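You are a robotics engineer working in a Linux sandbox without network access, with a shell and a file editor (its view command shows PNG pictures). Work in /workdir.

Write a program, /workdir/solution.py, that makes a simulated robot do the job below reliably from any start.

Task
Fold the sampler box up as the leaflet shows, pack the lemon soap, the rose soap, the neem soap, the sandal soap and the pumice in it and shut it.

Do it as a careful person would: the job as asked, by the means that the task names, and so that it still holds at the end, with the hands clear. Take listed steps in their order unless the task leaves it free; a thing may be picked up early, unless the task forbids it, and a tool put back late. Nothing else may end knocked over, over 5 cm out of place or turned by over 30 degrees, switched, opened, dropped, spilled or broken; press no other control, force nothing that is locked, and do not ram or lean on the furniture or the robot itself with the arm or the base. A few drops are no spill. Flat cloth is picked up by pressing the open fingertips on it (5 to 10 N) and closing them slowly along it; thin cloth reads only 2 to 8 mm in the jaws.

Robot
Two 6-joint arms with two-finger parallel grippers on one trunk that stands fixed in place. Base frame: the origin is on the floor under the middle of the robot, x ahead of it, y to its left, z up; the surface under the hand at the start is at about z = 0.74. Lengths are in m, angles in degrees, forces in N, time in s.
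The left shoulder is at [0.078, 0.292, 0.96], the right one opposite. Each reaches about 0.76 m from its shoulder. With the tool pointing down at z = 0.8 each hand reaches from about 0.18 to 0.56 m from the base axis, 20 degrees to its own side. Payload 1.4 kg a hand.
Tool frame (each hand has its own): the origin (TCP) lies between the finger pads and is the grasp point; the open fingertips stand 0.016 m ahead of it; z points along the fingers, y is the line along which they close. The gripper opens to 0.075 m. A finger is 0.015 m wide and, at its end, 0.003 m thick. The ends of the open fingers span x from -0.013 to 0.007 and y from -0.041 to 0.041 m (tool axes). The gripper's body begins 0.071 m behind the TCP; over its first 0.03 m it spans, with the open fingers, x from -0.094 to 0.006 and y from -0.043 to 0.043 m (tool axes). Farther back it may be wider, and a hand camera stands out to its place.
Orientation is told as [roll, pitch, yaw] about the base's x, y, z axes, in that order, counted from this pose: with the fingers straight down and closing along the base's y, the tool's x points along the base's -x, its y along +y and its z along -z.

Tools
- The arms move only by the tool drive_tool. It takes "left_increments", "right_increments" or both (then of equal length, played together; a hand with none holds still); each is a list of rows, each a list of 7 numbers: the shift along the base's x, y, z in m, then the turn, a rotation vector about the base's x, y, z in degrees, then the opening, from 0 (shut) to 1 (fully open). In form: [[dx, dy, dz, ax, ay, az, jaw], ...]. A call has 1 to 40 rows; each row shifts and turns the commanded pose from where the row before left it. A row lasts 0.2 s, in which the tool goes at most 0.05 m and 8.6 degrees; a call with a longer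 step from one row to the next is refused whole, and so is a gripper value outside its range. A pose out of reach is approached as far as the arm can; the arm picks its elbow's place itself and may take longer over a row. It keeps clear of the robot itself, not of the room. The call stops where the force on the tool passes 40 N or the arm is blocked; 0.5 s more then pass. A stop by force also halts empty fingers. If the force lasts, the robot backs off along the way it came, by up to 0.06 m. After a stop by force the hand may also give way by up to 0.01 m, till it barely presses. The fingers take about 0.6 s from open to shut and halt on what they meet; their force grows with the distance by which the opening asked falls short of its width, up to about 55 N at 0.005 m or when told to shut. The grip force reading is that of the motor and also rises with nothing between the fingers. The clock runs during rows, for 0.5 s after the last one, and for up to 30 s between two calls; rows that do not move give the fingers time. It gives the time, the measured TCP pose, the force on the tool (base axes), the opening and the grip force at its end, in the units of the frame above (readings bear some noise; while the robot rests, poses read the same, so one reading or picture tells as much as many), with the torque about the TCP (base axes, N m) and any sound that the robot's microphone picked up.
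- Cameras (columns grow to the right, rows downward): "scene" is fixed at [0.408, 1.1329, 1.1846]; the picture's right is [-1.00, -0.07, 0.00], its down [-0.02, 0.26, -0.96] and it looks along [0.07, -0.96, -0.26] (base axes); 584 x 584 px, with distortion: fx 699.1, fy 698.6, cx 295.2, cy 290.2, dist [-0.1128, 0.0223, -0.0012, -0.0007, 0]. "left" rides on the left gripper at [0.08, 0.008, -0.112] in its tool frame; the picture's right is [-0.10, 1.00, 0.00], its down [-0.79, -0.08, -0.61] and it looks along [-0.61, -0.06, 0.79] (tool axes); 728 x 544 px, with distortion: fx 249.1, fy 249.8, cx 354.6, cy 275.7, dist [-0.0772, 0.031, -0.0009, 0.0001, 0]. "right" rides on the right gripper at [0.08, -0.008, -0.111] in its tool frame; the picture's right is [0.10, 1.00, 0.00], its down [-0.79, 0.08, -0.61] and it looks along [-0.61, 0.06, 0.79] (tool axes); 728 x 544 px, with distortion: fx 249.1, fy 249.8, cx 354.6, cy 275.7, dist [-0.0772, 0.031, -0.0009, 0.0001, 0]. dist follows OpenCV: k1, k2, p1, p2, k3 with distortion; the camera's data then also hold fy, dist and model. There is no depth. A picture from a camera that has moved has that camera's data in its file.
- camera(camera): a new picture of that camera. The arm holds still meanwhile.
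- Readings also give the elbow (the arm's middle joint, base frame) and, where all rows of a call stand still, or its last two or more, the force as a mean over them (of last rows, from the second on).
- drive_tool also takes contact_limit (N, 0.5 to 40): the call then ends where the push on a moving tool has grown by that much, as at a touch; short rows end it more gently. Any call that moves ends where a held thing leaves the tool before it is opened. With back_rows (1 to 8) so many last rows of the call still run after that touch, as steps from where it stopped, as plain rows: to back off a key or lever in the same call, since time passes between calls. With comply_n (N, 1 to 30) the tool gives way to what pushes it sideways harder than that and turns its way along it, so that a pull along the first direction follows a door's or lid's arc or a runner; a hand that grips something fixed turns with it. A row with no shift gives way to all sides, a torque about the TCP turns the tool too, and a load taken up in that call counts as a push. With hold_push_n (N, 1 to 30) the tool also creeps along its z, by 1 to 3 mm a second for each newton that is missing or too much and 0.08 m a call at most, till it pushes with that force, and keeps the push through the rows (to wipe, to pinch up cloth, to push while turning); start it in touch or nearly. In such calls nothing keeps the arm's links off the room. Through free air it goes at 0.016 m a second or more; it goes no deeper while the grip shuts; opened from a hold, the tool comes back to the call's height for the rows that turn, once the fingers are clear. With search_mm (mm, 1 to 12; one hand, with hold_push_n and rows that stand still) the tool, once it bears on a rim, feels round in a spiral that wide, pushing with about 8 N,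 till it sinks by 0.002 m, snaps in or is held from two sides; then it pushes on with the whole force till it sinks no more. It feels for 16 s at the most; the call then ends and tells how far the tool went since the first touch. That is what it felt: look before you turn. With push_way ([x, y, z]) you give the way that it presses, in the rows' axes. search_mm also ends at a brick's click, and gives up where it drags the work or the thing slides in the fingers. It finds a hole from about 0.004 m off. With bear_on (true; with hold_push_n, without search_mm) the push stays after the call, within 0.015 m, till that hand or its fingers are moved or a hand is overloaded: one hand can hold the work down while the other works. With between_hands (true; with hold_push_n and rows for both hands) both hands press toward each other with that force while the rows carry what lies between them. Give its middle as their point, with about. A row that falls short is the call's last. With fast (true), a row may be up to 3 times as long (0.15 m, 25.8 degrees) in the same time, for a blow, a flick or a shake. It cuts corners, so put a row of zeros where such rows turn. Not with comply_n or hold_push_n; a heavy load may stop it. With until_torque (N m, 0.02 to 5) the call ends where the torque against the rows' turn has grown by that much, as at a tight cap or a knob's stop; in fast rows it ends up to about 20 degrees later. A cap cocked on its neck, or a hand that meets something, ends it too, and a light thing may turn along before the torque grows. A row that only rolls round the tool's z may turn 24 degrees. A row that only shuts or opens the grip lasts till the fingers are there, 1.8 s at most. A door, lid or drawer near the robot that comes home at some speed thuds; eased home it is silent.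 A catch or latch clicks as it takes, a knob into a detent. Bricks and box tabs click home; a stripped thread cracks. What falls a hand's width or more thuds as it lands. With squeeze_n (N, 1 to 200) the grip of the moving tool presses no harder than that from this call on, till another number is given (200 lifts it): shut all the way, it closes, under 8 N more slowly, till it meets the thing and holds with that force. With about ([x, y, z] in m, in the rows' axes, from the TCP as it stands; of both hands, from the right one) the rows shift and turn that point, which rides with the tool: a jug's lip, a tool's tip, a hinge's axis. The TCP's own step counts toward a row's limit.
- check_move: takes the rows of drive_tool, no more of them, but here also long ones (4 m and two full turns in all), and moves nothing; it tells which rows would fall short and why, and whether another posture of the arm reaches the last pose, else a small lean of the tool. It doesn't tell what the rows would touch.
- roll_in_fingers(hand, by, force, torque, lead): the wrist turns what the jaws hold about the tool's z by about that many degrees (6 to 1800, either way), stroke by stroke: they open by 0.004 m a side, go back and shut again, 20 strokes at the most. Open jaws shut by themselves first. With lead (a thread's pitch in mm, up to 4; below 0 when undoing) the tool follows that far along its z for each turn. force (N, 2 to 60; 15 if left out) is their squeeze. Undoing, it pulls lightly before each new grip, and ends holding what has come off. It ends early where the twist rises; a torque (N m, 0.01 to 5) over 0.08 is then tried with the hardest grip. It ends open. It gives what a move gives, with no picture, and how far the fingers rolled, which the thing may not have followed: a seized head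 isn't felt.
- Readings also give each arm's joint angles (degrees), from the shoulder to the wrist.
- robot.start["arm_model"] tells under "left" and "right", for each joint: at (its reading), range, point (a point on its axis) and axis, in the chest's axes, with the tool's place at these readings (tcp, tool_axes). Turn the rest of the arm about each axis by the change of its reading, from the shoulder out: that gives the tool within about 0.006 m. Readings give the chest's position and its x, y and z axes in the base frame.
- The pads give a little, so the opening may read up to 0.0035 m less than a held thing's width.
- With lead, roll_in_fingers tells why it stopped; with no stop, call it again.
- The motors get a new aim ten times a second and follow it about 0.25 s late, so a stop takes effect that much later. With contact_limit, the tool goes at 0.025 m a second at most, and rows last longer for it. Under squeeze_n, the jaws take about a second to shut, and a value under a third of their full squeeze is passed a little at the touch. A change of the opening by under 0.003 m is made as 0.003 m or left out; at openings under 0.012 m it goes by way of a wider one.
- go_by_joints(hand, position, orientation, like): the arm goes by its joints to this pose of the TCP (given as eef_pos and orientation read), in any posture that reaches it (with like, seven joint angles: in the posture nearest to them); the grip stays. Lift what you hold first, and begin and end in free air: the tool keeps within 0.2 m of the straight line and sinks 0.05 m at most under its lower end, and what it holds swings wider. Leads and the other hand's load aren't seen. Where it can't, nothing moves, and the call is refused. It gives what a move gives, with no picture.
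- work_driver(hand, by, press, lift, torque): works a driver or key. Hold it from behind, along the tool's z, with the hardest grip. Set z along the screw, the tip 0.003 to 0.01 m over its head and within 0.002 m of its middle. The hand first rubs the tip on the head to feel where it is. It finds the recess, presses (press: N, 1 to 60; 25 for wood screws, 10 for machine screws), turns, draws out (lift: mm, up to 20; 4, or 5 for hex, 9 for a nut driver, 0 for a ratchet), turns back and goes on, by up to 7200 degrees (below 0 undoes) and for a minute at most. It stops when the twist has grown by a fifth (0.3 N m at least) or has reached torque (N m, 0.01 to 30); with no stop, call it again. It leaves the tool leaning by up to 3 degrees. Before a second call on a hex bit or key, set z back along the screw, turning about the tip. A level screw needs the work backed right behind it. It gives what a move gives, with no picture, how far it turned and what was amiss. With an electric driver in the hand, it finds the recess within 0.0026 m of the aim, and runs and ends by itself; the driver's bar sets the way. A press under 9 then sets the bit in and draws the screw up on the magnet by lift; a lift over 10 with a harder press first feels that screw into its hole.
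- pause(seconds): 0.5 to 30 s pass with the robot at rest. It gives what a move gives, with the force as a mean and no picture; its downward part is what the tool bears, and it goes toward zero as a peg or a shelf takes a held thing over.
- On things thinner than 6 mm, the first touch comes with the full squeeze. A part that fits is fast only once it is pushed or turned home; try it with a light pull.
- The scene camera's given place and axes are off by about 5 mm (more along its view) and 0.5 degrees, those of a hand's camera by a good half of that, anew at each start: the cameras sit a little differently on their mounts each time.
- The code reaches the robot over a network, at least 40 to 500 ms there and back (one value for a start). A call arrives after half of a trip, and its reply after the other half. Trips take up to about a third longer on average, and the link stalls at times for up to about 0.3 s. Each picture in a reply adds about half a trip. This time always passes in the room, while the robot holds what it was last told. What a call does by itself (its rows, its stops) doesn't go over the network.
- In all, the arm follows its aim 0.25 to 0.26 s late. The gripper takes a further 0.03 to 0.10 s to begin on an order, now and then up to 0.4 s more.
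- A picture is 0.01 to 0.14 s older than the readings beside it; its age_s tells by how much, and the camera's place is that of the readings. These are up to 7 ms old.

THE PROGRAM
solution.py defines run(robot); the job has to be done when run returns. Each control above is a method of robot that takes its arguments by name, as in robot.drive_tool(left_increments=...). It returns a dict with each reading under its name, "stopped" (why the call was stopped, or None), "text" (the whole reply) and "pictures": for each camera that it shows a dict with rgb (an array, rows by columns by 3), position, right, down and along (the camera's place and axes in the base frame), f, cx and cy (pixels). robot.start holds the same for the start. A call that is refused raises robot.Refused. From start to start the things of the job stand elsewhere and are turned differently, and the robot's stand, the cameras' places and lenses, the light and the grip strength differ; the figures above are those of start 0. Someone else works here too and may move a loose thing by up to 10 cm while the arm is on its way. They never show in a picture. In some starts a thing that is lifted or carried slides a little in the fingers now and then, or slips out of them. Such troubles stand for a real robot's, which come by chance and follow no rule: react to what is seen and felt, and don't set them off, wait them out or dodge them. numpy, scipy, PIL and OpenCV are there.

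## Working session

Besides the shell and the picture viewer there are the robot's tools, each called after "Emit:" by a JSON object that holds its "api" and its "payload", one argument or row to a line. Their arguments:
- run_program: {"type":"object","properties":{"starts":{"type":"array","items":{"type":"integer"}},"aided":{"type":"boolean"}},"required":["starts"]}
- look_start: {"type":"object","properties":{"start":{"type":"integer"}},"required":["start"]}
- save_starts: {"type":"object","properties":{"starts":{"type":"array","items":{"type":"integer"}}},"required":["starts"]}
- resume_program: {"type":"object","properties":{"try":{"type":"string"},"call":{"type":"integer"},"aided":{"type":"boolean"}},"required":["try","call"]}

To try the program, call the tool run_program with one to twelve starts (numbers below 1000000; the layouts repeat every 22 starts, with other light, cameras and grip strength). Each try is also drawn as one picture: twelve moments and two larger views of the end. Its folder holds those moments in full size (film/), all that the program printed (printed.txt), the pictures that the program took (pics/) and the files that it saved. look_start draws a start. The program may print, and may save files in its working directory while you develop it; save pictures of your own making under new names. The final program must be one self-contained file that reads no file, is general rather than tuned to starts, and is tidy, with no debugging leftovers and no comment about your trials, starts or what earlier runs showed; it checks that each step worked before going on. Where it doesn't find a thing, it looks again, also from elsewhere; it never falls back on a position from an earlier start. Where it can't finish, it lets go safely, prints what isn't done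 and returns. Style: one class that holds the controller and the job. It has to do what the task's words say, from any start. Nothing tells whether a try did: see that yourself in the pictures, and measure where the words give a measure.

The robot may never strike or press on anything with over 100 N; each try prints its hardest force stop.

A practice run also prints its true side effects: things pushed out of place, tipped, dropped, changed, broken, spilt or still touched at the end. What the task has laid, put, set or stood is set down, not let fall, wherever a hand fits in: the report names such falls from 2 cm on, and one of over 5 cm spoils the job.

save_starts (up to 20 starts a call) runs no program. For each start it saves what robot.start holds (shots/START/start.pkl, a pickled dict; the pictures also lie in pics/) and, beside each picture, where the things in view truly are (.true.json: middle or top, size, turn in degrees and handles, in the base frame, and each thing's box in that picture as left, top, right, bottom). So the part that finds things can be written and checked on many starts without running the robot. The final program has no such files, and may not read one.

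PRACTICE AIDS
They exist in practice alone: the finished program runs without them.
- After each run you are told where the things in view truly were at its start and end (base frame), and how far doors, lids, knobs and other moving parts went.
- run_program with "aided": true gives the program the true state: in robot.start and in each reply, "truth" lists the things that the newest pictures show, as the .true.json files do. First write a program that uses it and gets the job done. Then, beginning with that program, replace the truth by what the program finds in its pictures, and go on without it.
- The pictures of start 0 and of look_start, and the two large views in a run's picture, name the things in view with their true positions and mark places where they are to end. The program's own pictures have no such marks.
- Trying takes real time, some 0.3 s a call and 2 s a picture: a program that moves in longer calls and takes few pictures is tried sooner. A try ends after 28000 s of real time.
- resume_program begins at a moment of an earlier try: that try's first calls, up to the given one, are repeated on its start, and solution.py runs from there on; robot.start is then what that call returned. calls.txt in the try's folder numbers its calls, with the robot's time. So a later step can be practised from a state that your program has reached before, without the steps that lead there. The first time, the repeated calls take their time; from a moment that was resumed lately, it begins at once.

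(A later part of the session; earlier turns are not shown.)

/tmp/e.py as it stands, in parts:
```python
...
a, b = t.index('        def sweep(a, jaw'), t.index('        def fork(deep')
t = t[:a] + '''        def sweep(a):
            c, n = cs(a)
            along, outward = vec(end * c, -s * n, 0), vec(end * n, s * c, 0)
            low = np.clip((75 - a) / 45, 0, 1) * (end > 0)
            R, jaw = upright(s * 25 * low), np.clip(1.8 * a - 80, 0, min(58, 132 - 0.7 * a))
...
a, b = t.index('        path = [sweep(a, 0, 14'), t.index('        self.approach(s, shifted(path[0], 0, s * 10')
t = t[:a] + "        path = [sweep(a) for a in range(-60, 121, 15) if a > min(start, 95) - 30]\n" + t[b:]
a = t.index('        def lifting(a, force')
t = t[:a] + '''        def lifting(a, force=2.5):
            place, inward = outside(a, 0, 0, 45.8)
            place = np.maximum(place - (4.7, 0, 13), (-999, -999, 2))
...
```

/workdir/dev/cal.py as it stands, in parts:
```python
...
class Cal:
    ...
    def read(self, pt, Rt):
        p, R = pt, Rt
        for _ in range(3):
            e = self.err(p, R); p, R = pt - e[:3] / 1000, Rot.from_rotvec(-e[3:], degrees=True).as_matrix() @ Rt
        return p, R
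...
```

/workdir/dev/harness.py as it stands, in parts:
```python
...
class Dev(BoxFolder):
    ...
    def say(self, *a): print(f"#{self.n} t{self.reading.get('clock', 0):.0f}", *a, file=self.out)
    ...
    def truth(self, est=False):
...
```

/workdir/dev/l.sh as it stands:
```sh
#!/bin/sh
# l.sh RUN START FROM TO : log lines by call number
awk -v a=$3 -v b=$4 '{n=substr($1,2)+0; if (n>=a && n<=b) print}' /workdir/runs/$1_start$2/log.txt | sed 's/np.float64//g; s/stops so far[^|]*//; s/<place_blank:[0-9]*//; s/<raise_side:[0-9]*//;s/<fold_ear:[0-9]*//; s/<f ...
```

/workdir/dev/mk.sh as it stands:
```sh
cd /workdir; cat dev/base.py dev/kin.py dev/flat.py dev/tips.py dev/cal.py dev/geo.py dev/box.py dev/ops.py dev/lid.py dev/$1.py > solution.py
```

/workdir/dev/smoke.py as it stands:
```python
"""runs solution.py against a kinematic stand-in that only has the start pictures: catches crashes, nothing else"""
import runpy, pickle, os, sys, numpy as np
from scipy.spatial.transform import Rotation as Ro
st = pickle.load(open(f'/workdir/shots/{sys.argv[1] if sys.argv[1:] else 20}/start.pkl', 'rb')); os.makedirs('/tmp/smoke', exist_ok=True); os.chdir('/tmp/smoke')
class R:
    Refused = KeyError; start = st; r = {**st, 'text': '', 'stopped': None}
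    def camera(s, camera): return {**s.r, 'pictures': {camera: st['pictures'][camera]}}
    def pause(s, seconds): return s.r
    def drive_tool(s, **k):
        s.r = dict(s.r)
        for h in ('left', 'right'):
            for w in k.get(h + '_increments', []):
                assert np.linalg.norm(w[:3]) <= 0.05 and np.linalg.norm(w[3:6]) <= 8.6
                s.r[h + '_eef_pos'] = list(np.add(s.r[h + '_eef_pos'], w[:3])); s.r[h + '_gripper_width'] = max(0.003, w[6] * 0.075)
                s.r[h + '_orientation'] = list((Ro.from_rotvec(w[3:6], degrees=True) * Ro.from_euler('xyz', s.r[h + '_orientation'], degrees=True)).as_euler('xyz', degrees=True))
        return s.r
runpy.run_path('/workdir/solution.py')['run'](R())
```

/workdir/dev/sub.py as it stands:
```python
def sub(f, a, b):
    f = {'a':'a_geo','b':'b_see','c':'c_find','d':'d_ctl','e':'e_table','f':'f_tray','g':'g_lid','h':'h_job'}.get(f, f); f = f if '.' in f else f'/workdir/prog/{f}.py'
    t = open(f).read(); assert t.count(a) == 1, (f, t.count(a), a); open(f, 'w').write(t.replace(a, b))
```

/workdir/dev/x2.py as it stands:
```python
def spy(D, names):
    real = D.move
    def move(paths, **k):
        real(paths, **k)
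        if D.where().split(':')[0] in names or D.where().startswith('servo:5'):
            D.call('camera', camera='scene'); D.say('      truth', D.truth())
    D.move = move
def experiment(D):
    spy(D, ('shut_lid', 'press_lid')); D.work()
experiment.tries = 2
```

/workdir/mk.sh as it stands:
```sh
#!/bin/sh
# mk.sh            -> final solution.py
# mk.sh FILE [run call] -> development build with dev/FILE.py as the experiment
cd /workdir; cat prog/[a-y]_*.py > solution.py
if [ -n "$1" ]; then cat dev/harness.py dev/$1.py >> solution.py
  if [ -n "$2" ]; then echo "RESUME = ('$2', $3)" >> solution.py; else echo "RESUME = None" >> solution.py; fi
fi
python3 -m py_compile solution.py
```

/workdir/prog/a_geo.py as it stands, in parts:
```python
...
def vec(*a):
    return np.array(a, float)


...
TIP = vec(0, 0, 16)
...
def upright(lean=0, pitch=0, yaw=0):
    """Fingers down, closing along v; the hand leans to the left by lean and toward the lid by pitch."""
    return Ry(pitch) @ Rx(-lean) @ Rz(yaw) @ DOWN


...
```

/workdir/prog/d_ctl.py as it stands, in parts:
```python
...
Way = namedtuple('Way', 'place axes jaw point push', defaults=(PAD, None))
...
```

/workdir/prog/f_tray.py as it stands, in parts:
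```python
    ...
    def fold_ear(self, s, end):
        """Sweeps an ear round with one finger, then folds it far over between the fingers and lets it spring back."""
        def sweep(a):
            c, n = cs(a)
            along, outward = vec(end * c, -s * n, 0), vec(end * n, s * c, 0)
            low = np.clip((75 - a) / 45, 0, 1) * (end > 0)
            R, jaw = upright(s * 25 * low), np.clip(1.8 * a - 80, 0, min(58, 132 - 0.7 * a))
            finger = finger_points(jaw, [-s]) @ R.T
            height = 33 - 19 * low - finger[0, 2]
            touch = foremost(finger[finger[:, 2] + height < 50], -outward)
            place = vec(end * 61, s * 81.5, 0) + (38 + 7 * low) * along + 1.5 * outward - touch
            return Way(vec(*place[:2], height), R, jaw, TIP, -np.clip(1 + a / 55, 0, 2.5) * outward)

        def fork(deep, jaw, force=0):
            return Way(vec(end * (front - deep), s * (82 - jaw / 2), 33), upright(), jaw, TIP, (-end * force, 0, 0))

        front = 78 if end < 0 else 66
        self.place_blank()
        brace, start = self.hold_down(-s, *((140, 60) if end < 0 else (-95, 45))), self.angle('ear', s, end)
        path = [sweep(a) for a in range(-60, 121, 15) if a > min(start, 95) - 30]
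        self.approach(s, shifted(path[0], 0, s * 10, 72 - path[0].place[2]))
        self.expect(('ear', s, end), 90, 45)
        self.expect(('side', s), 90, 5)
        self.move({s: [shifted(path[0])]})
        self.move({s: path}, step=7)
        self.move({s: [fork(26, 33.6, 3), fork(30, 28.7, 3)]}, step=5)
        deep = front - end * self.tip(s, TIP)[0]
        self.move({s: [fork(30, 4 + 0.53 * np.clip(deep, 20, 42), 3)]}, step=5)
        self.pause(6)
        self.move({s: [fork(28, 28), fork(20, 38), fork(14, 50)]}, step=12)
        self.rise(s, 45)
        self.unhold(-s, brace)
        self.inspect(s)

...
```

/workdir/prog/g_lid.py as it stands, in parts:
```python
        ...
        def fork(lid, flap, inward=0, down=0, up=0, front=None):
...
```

```bash
cd /workdir; W=150 X='park\|inspect:4\|approach:2\|hold' dev/l.sh 094 1 144 190 | paste - - | sed 's/move:[0-9]*<//; s/fold_ear//; s/br[0-9]*//g; s/#[0-9]* *want/want/' | cut -c1-170; python3 - <<'EOF'
import cv2,glob,numpy as np
fs=sorted(glob.glob('/workdir/runs/094_start1/e*.png')); print(fs[0],len(fs))
ims=[cv2.resize(cv2.imread(f)[130:400,200:560],None,fx=1.3,fy=1.3) for f in fs[5:17]]
while len(ims)%3: ims.append(ims[0]*0)
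cv2.imwrite('/workdir/v/a.png',np.vstack([np.hstack(ims[i:i+3]) for i in range(0,len(ims),3)]))
EOF
```

```text
#144 approach:4 LOOK left ok 173/192 s5 0.1s [361,-57,1 e-1,-2,-0.4] sl92 fl-32 bl90 sr91 fr-29~ 	#145 :23 l@-72,117,35 w0.0 F-0,0,1 [361,-57,1] sl92 fl-32  
want [-72. 119.  33.] 0 [361,-57,1] sl92 fl-32 	#147 :24 l@-72,117,35 w0.0 F-0,0,0 [361,-57,1] sl92 fl-32  
want [-72. 119.  33.] 0 [361,-57,1] sl92 fl-32 	#149 :24 l@-81,112,34 w0.0 F0,-1,-0 [361,-57,1] sl92 fl-32  
want [-80. 114.  33.] 0 [361,-57,1] sl92 fl-32 	#151 :24 l@-87,104,34 w0.0 F1,-1,-1 [361,-57,1] sl92 fl-28  
want [-87. 106.  33.] 0 [361,-57,1] sl92 fl-28 	#153 :24 l@-90,95,35 w0.0 F-1,1,1 [361,-57,1] sl92 fl-14  
want [-91.  97.  33.] 0 [361,-57,1] sl92 fl-14 	#155 :24 l@-102,84,34 w0.0 F0,1,0 [361,-57,1] sl92 fl3  
want [-104.   88.   33.] 0 [361,-57,1] sl92 fl3 	#157 :24 l@-113,74,35 w0.0 F0,-1,-1 [361,-57,1] sl92 fl16  
want [-116.   78.   33.] 0 [361,-57,1] sl92 fl16 	#159 :24 l@-110,65,36 w0.0 F-2,1,-0 [361,-57,1] sl92 fl27  
want [-113.   69.   33.] 0 [361,-57,1] sl92 fl27 	#161 :24 l@-106,57,36 w0.0 F-1,1,-0 [361,-57,1] sl92 fl39  
want [-108.   61.   33.] 1 [361,-57,1] sl92 fl39 	#163 :24 l@-99,59,36 w28.0 F-3,-1,2 [361,-57,0] sl92 fl51  
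want [-100.   68.   33.] 28 [361,-57,0] sl92 fl51 	#165 :24 l@-88,66,35 w55.6 F-2,-1,1 [362,-55,0] sl92 fl63  
want [-91.  77.  33.] 55 [362,-55,0] sl92 fl63 	#167 :24 l@-77,65,36 w58.8 F-2,-0,2 [362,-54,-1] sl92 fl75  
want [-82.  75.  33.] 58 [362,-54,-1] sl92 fl75 	#169 :24 l@-66,65,36 w58.8 F-4,-0,2 [362,-54,-1] sl91 fl87  
want [-72.  74.  33.] 58 [362,-54,-1] sl91 fl87 	#171 :24 l@-63,66,37 w48.6 F-3,0,1 [364,-52,-2] sl92 fl88  
want [-62.  72.  33.] 48 [364,-52,-2] sl92 fl88 	#173 :25 l@-64,70,40 w39.9 F-6,1,5 [363,-53,-1 t1] sl92 fl89  
want [-50.  65.  33.] 34 [363,-53,-1 t1] sl92 fl89 	#175 :25 l@-63,72,39 w30.8 F-7,2,2 [365,-55,-1] sl92 fl89  
want [-46.  68.  33.] 29 [365,-55,-1] sl92 fl89 	#177 :27 l@-62,77,40 w15.0 F-5,-0,6 [366,-57,0] sl92 fl90  
want [-46.  75.  33.] 15 [366,-57,0] sl92 fl90 	#179 :28 [366,-56,0] sl92 fl90  
#180 :29 l@-64,78,40 w27.6 F-4,4,6 [366,-58,0] sl92 fl90  	want [-48.  68.  33.] 28 [366,-58,0] sl92 fl90 
#182 :29 l@-68,77,40 w37.4 F-1,3,8 [366,-60,1] sl92 fl89  	want [-56.  63.  33.] 38 [366,-60,1] sl92 fl89 
#184 :29 l@-73,70,39 w50.0 F-2,3,5 [366,-64,2] sl92 fl84  	want [-62.  57.  33.] 50 [366,-64,2] sl92 fl84 
#186 :30 l@-62,56,78 w50.4 F1,-0,-0 [366,-64,2] sl92 fl52  	
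/workdir/runs/094_start1/e146.png 20
```

View /workdir/v/a.png

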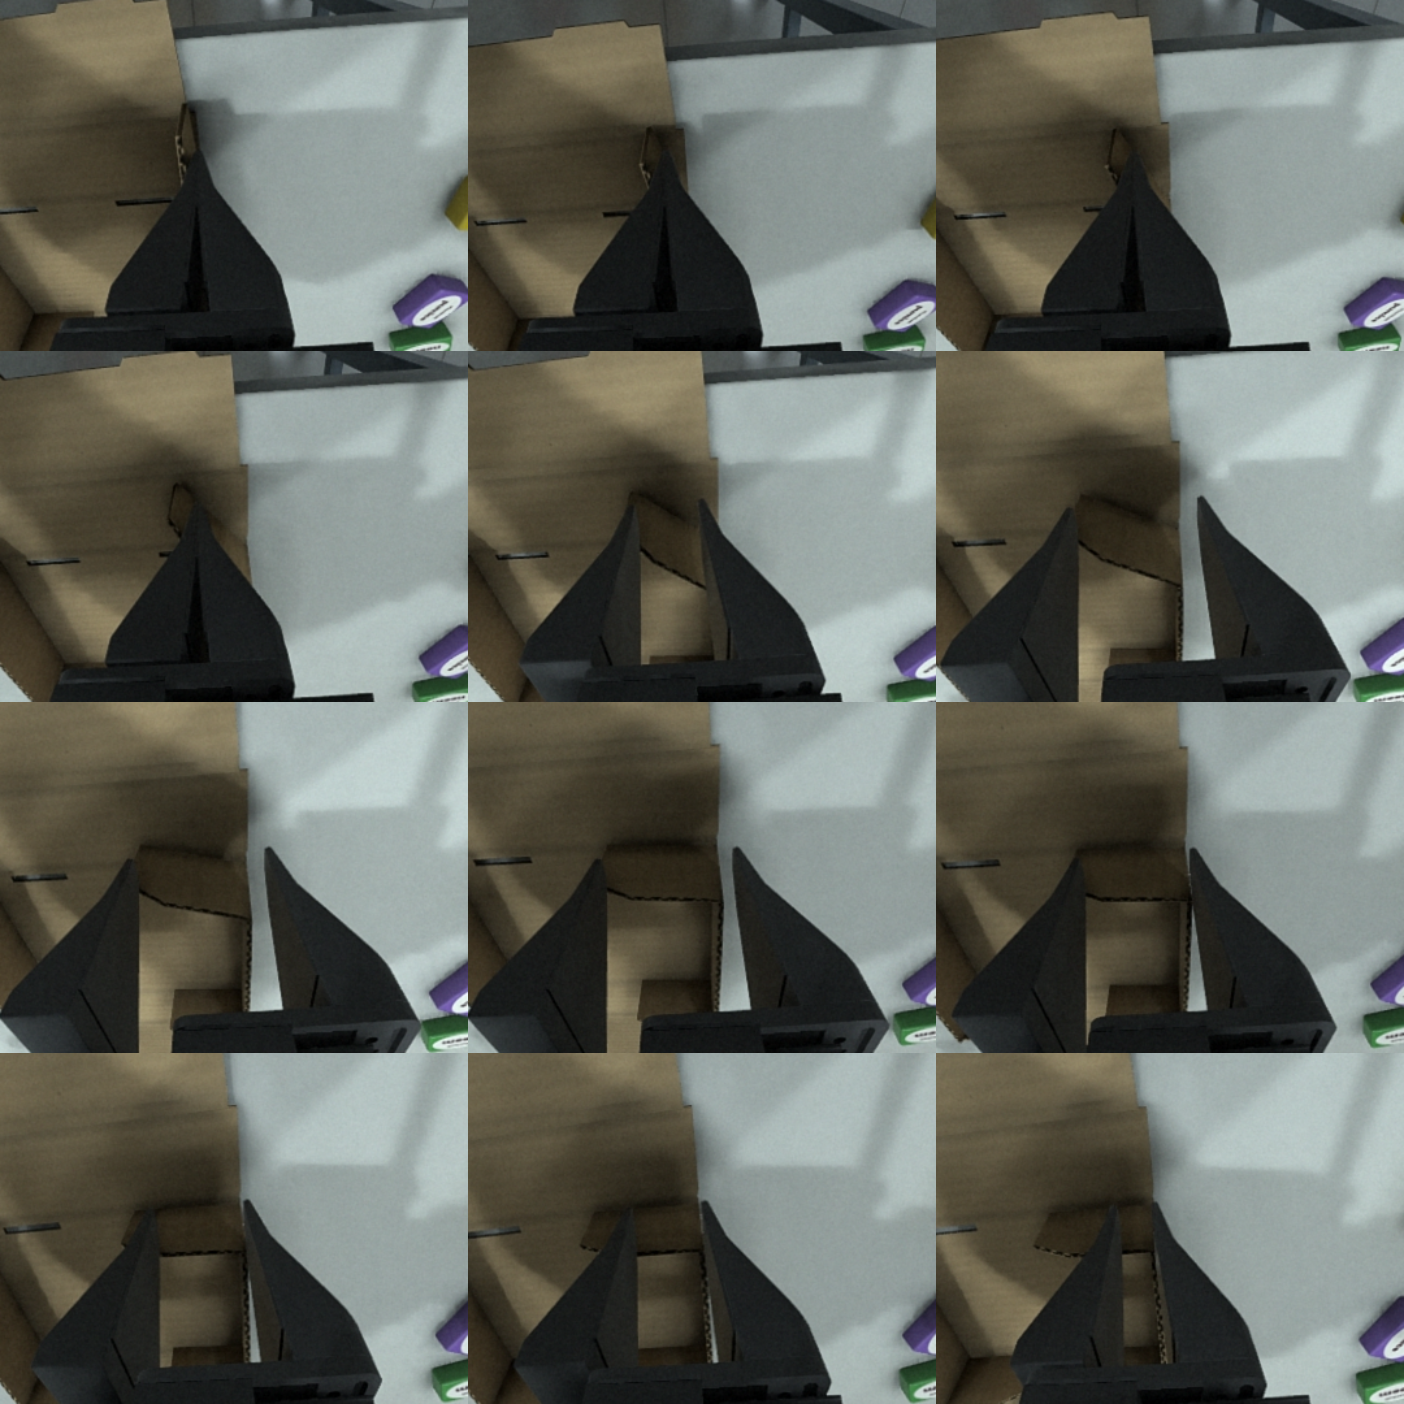

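```bash
cd /workdir && cat > /tmp/e5.py <<'EOF'
exec(open('/workdir/dev/sub.py').read())
sub('f', """            R, jaw = upright(s * 25 * low), np.clip(1.8 * a - 80, 0, min(58, 132 - 0.7 * a))
""", """            radius, jaw = (38 + 7 * low, 1.8 * a - 80) if end > 0 else (29, 0.75 * a + 11)
            R, jaw = upright(s * 25 * low), np.clip(jaw, 0, min(58, 132 - 0.7 * a))
""")
sub('f', "(38 + 7 * low) * along", "radius * along")
EOF
python3 /tmp/e5.py; cat > dev/x3.py <<'EOF'
def experiment(D):
    D.fold_ear(1, -1); D.say('=====', D.truth(True)); D.fold_ear(-1, -1)
EOF
sh mk.sh x3 093_start1 135
```

```text
(no output)
```

Emit:
{"api": "resume_program", "payload": {
  "try": "093_start1",
  "call": 135,
  "aided": true
}}

```text
start 1: the program ran to its end; ended at 357 s after 44 calls; force stops 0; side effects: none; picture: runs/095_start1/film.png
truly, at the start (base frame, m): sampler box middle [0.415, -0.055, 0.741], turned -78.0 degrees; lemon soap middle [0.317, 0.212, 0.749], turned 87.0 degrees; sampler box inside top [0.417, -0.055, 0.743], turned -78.0 degrees; rose soap middle [0.315, -0.247, 0.749], turned 68.0 degrees; neem soap middle [0.5, 0.223, 0.749], turned -72.0 degrees; sandal soap middle [0.311, -0.318, 0.749], turned 17.0 degrees; pumice middle [0.428, 0.207, 0.749], turned -22.0 degrees; sampler box wall top middle [0.3, -0.078, 0.741], turned to -0.0 degrees (shut 90.0, open 0.0); sampler box front wall middle [0.328, -0.073, 0.741], turned to -0.0 degrees (shut 90.0, open 0.0); sampler box inner wall middle [0.273, -0.084, 0.741], turned to -0.0 degrees (shut 90.0, open 0.0); sampler box right front ear middle [0.348, -0.177, 0.741], turned to -0.0 degrees (shut 90.0, open 0.0); sampler box right side middle [0.436,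 -0.159, 0.741], turned to -0.0 degrees (shut 90.0, open 0.0); sampler box left front ear middle [0.305, 0.031, 0.741], turned to -0.0 degrees (shut 90.0, open 0.0); sampler box left side middle [0.394, 0.049, 0.741], turned to -0.0 degrees (shut 90.0, open 0.0); sampler box back wall middle [0.503, -0.037, 0.741], turned to -0.0 degrees (shut 90.0, open 0.0); sampler box right back ear middle [0.523, -0.141, 0.741], turned to 0.0 degrees (shut 90.0, open 0.0)
truly, at the end (base frame, m): sampler box middle [0.358, -0.057, 0.742], turned -90.0 degrees; lemon soap middle [0.317, 0.212, 0.749], turned 87.0 degrees; sampler box inside top [0.36, -0.057, 0.743], turned -90.0 degrees; rose soap middle [0.413, -0.264, 0.749], turned 58.0 degrees; neem soap middle [0.5, 0.223, 0.749], turned -72.0 degrees; sandal soap middle [0.311, -0.318, 0.749], turned 17.0 degrees; pumice middle [0.428, 0.207, 0.749], turned -22.0 degrees; sampler box left side middle [0.357, 0.025, 0.766], turned to 89.2 degrees (shut 90.0, open 0.0); sampler box left front ear middle [0.296, -0.005, 0.766], turned to 88.9 degrees (shut 90.0, open 0.0); sampler box left back ear middle [0.419, -0.002, 0.766], turned to 89.8 degrees (shut 90.0, open 0.0); sampler box right front ear middle [0.297, -0.111, 0.768], turned to 89.9 degrees (shut 90.0, open 0.0); sampler box right back ear middle [0.42, -0.112, 0.768], turned to 89.4 degrees (shut 90.0, open 0.0); sampler box right side middle [0.359, -0.14, 0.766], turned to 86.3 degrees (shut 90.0, open 0.0); sampler box front wall middle [0.269, -0.058, 0.742], turned to 0.2 degrees (shut 90.0, open 0.0); sampler box back wall middle [0.447, -0.056, 0.742], turned to -0.0 degrees (shut 90.0, open 0.0); sampler box wall top middle [0.241, -0.058, 0.742],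 turned to 0.4 degrees (shut 90.0, open 0.0)
truly, parts that move: sampler box wall top turns from 90 (shut) to 0 (open) degrees: -0 at the start, -0 to 0.4 on the way, 0.4 at the end; sampler box front wall turns from 90 (shut) to 0 (open) degrees: -0 at the start, -0 to 0.2 on the way, 0.2 at the end; sampler box inner wall turns from 90 (shut) to 0 (open) degrees: -0 at the start, -0 to -0 on the way, -0 at the end; sampler box right front ear turns from 90 (shut) to 0 (open) degrees: -0 at the start, -29.4 to 154.4 on the way, 89.9 at the end; sampler box right side turns from 90 (shut) to 0 (open) degrees: -0 at the start, -0 to 92 on the way, 86.3 at the end; sampler box left front ear turns from 90 (shut) to 0 (open) degrees: -0 at the start, -32.4 to 151.8 on the way, 88.9 at the end; sampler box left side turns from 90 (shut) to 0 (open) degrees: -0 at the start, -0 to 92.1 on the way, 89.2 at the end; sampler box back wall turns from 90 (shut) to 0 (open) degrees: -0 at the start, -0.2 to -0 on the way, -0 at the end
```

```bash
cd /workdir && W=150 X='park\|inspect:4\|approach:2\|hold' dev/l.sh 095 1 144 190
```

```text
#144 approach:4 LOOK left ok 170/191 s4 0.1s [361,-57,1 e-0,-2,-0.3] sl92 fl-32 bl90 sr91 fr-29~ br90
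#145 fold_ear:24 l@-67,109,35 w0.0 F1,-1,1 [361,-57,1] sl92 fl-32 br90 
#146 fold_ear:25 l@-70,80,37 w48.6 F-3,0,3 [360,-59,1] sl92 fl96 br89 
#147 fold_ear:26 l@-45,67,36 w28.7 F-1,-1,1 [360,-59,1] sl92 fl137 bl90 br89 
#148 fold_ear:28 l@-41,70,34 w20.6 F-1,-1,0 [359,-60,2] sl92 fl152 bl90 br89 
#149 fold_ear:29 [359,-60,2] sl92 fl152 bl90 br89 
#150 fold_ear:30 l@-63,55,34 w49.7 F2,-1,-0 [359,-60,2] sl89 fl106 br89 
#151 fold_ear:31 l@-62,55,78 w49.7 F-0,-1,-0 [359,-60,2] sl89 fl89 br89 
#156 inspect:5 LOOK left ok 290/307 s2 0.2s [360,-60,2 e-0,-3,-0.3] sl89 fl89 bl90 sr91 fr-29 br89
#156 ===== [360,-60,2 e-0,-3,-0.3] sl89 fl89 bl90 sr91 fr-29 br89
#164 approach:4 LOOK right ok 176/196 s3 0.1s [360,-60,2 e-0,-2,-0.4] sl89 fl89~ bl90 sr91 fr-29 br89
#165 fold_ear:24 r@-66,-112,34 w0.0 F-1,-1,0 [360,-60,2] bl90 sr91 fr-29 
#166 fold_ear:25 r@-76,-84,36 w48.6 F-5,-0,3 [358,-58,1] bl90 sr92 fr94 
#167 fold_ear:26 r@-42,-67,34 w29.0 F-1,1,0 [358,-58,1] bl90 sr91 fr141 br89 
#168 fold_ear:28 r@-37,-70,33 w21.3 F1,1,0 [358,-57,0] bl90 sr90 fr154 br89 
#169 fold_ear:29 [358,-57,0] bl90 sr90 fr154 br89 
#170 fold_ear:30 r@-61,-58,32 w50.0 F0,1,0 [358,-57,0] bl90 sr86 fr111 
#171 fold_ear:31 r@-61,-58,78 w50.0 F-0,-0,-1 [358,-57,0] fl89 bl90 sr86 fr90 
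#176 inspect:5 LOOK right ok 267/286 s4 0.2s [358,-57,0 e+1,-2,+0.4] sl89 fl89 bl90 sr86 fr90(90?) br89
#179 inspect:5 LOOK left ok 308/319 s3 0.2s [358,-57,0 e+1,-2,+0.5] sl89 fl89 bl90 sr86 fr90 br89
#179 END [358,-57,0 e+1,-2,+0.5] sl89 fl89 bl90 sr86 fr90 br89
```

```bash
cd /workdir && grep -h "===== crease\|===== lock" runs/09[23]_start*/log.txt | cut -d' ' -f4,8- | cut -c1-130
```

```text
crease [377,5,-1 e-4,-0,-0.1] sl91 fl87 bl89 sr89 fr89 br89
lock [402,6,0 e-4,-1,-0.3] F22 sl91 fl86 bl87 sr89 fr88 br89
lock [395,-16,4 e-4,-0,-0.8] F50 T56(45?) I24(35?) sl90 fl87 bl87 sr90 fr89 br89
crease [377,-86,-2 e-6,-3,-0.1] sl88 fl88 bl92 sr92 fr88 br92
lock [404,-92,0 e-3,-3,+0.5] F22 sl88 fl87 bl92 sr91 fr87 br92
crease [381,-35,-1 e+5,-2,+0.2] sl89 fl87 bl89 sr91 fr89 br89
lock [417,-32,-1 e+5,-2,+0.4] F18 sl89 fl87 bl89 sr90 fr88 br89
crease [361,55,1 e-6,-8,-0.4] sl88 fl93 bl91 sr90 fr88 br89
lock [400,55,0 e-3,-10,-0.9] F21 sl90 fl92 bl91 sr90 fr87 br89
crease [369,-80,-4 e-3,-2,-0.2] sl91 fl89 bl91 sr92 fr89 br92
lock [401,-94,0 e-4,-2,+0.2] F21 sl91 fl88 bl91 sr90 fr88 br92
crease [383,-36,-1 e+3,-2,+0.3] sl88 fl88 bl89 sr88 fr86 br89
lock [418,-33,-1 e+5,-2,+0.5] F21 sl88 fl87 bl89 sr90 fr85 br89
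lock [416,-33,-2 e+5,-2,+0.6] F51 T55(45?) I40(35?) sl88 fl88 bl89 sr90 fr87 br89
crease [370,-5,0 e-4,-5,+0.2] sl90 fl88 bl89 sr89 fr89 br92
lock [400,-1,0 e-2,-5,+0.1] F22 sl90 fl87 bl89 sr90(95) fr88 br92
crease [368,56,1 e+2,+2,-0.2] sl90 fl87 bl90 sr91 fr87 br89
lock [394,51,0 e+5,+0,-0.1] F22 sl90 fl86 bl90 sr90 fr86 br89
crease [363,-71,0 e-5,-6,-0.4] sl90 fl89 bl89 sr90 fr87 br89
lock [405,-69,0 e-4,-5,+0.2] F21 sl90 fl89 bl89 sr91 fr86 br89
```

```bash
cd /workdir && cat > /tmp/e6.py <<'EOF'
exec(open('/workdir/dev/sub.py').read())
sub('f', """        def fork(deep, jaw, force=0):
            return Way(vec(end * (front - deep), s * (82 - jaw / 2), 33), upright(), jaw, TIP, (-end * force, 0, 0))

        front = 78 if end < 0 else 66
""", """        def fork(deep, jaw, force=0):
            return Way(vec(end * (corner - deep), s * (wall - jaw / 2), 33), upright(), jaw, TIP, (-end * force, 0, 0))

        corner, wall = (78, 79.5) if end < 0 else (66, 82)
""")
sub('f', "deep = front - end", "deep = corner - end")
EOF
python3 /tmp/e6.py; sh mk.sh x3 093_start1 135
```

```text
(no output)
```

Emit:
{"api": "resume_program", "payload": {
  "try": "093_start1",
  "call": 135,
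  "aided": true
}}

```text
start 1: the program ran to its end; ended at 356 s after 44 calls; force stops 0; side effects: none; picture: runs/096_start1/film.png
truly, at the start (base frame, m): sampler box middle [0.415, -0.055, 0.741], turned -78.0 degrees; lemon soap middle [0.317, 0.212, 0.749], turned 87.0 degrees; sampler box inside top [0.417, -0.055, 0.743], turned -78.0 degrees; rose soap middle [0.315, -0.247, 0.749], turned 68.0 degrees; neem soap middle [0.5, 0.223, 0.749], turned -72.0 degrees; sandal soap middle [0.311, -0.318, 0.749], turned 17.0 degrees; pumice middle [0.428, 0.207, 0.749], turned -22.0 degrees; sampler box wall top middle [0.3, -0.078, 0.741], turned to -0.0 degrees (shut 90.0, open 0.0); sampler box front wall middle [0.328, -0.073, 0.741], turned to -0.0 degrees (shut 90.0, open 0.0); sampler box inner wall middle [0.273, -0.084, 0.741], turned to -0.0 degrees (shut 90.0, open 0.0); sampler box right front ear middle [0.348, -0.177, 0.741], turned to -0.0 degrees (shut 90.0, open 0.0); sampler box right side middle [0.436, -0.159, 0.741], turned to -0.0 degrees (shut 90.0, open 0.0); sampler box left front ear middle [0.305, 0.031, 0.741], turned to -0.0 degrees (shut 90.0, open 0.0); sampler box left side middle [0.394, 0.049, 0.741], turned to -0.0 degrees (shut 90.0, open 0.0); sampler box back wall middle [0.503, -0.037, 0.741], turned to -0.0 degrees (shut 90.0, open 0.0); sampler box right back ear middle [0.523, -0.141, 0.741], turned to 0.0 degrees (shut 90.0, open 0.0)
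truly, at the end (base frame, m): sampler box middle [0.358, -0.059, 0.742], turned -89.0 degrees; lemon soap middle [0.317, 0.212, 0.749], turned 87.0 degrees; sampler box inside top [0.359, -0.059, 0.743], turned -89.0 degrees; rose soap middle [0.413, -0.264, 0.749], turned 58.0 degrees; neem soap middle [0.5, 0.223, 0.749], turned -72.0 degrees; sandal soap middle [0.311, -0.318, 0.749], turned 17.0 degrees; pumice middle [0.428, 0.207, 0.749], turned -22.0 degrees; sampler box left side middle [0.356, 0.022, 0.766], turned to 90.9 degrees (shut 90.0, open 0.0); sampler box left front ear middle [0.295, -0.009, 0.766], turned to 90.0 degrees (shut 90.0, open 0.0); sampler box left back ear middle [0.418, -0.004, 0.766], turned to 89.8 degrees (shut 90.0, open 0.0); sampler box right front ear middle [0.298, -0.113, 0.767], turned to 90.7 degrees (shut 90.0, open 0.0); sampler box right back ear middle [0.42, -0.113, 0.767], turned to 89.4 degrees (shut 90.0, open 0.0); sampler box right side middle [0.36, -0.141, 0.766], turned to 88.2 degrees (shut 90.0, open 0.0); sampler box front wall middle [0.268, -0.061, 0.742], turned to 0.1 degrees (shut 90.0, open 0.0); sampler box back wall middle [0.447, -0.057, 0.742], turned to -0.1 degrees (shut 90.0, open 0.0); sampler box wall top middle [0.241, -0.062, 0.742], turned to 0.4 degrees (shut 90.0, open 0.0)
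truly, parts that move: sampler box wall top turns from 90 (shut) to 0 (open) degrees: -0 at the start, -0 to 0.4 on the way, 0.4 at the end; sampler box front wall turns from 90 (shut) to 0 (open) degrees: -0 at the start, -0 to 0.2 on the way, 0.1 at the end; sampler box inner wall turns from 90 (shut) to 0 (open) degrees: -0 at the start, -0 to -0 on the way, -0 at the end; sampler box right front ear turns from 90 (shut) to 0 (open) degrees: -0 at the start, -29.4 to 153.8 on the way, 90.7 at the end; sampler box right side turns from 90 (shut) to 0 (open) degrees: -0 at the start, -0 to 92.1 on the way, 88.2 at the end; sampler box left front ear turns from 90 (shut) to 0 (open) degrees: -0 at the start, -32.4 to 152.5 on the way, 90 at the end; sampler box left side turns from 90 (shut) to 0 (open) degrees: -0 at the start, -0 to 92.1 on the way, 90.9 at the end; sampler box back wall turns from 90 (shut) to 0 (open) degrees: -0 at the start, -0.2 to -0 on the way, -0.1 at the end
```

```bash
cd /workdir && W=150 X='park\|inspect:4\|approach:2\|hold' dev/l.sh 096 1 146 190
```

```text
#146 fold_ear:25 l@-72,80,37 w48.3 F-3,-0,3 [359,-61,2] sl92 fl97 br89 
#147 fold_ear:26 l@-45,65,36 w28.7 F-2,2,1 [359,-61,2] sl92 fl137 bl90 br89 
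#148 fold_ear:28 l@-42,68,34 w19.9 F-0,-0,0 [359,-62,2] sl92 fl152 bl90 br89 
#149 fold_ear:29 [359,-62,2] sl92 fl152 bl90 br89 
#150 fold_ear:30 l@-62,53,35 w50.0 F-1,-1,-1 [359,-62,2] sl92 fl105 br89 
#151 fold_ear:31 l@-61,52,78 w50.0 F0,-0,0 [359,-62,2] sl91 fl90 br89 
#156 inspect:5 LOOK left ok 292/309 s3 0.2s [359,-62,2 e-0,-2,+0.4] sl91 fl90 bl90 sr91 fr-29 br89
#156 ===== [359,-62,2 e-0,-2,+0.4] sl91 fl90 bl90 sr91 fr-29 br89
#164 approach:4 LOOK right ok 175/196 s4 0.1s [359,-62,2 e+0,-3,+0.1] sl91 fl90~ bl90 sr91 fr-29 br89
#165 fold_ear:24 r@-67,-111,34 w0.0 F0,0,2 [359,-62,2] bl90 sr91 fr-29 
#166 fold_ear:25 r@-76,-84,36 w47.6 F-5,-0,4 [358,-60,1] bl90 sr92 fr94 
#167 fold_ear:26 r@-44,-66,35 w29.0 F-2,-0,0 [358,-60,2] bl90 sr92 fr139 br89 
#168 fold_ear:28 r@-38,-70,33 w21.3 F-1,0,-0 [358,-59,1] bl90 sr91 fr154 br89 
#169 fold_ear:29 [358,-59,1] bl90 sr91 fr154 br89 
#170 fold_ear:30 r@-61,-56,33 w50.4 F0,-0,0 [358,-59,1] bl90 sr88 fr110 
#171 fold_ear:31 r@-60,-56,78 w50.4 F0,0,-0 [358,-59,1] fl90 bl90 sr88 fr91 
#176 inspect:5 LOOK right ok 270/288 s3 0.2s [358,-59,1 e+1,-2,+0.1] sl91 fl90 bl90 sr88 fr91(90?) br89
#179 inspect:5 LOOK left ok 305/319 s3 0.2s [358,-59,1 e+1,-2,+0.2] sl91 fl90 bl90 sr88 fr91 br89
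#179 END [358,-59,1 e+1,-2,+0.2] sl91 fl90 bl90 sr88 fr91 br89
```

```bash
cd /workdir
sed -i 's/experiment.tries = 2/experiment.tries = 4/' dev/x2.py; sh mk.sh x2 && python3 dev/smoke.py 1 2>&1 | tail -3
```

```text
Trouble while trying to fold the left side up: the box does not slide to its place
Trouble while trying to fold the left side up: the box does not slide to its place
Not done: I could not fold the left side up, nor what comes after that.
```

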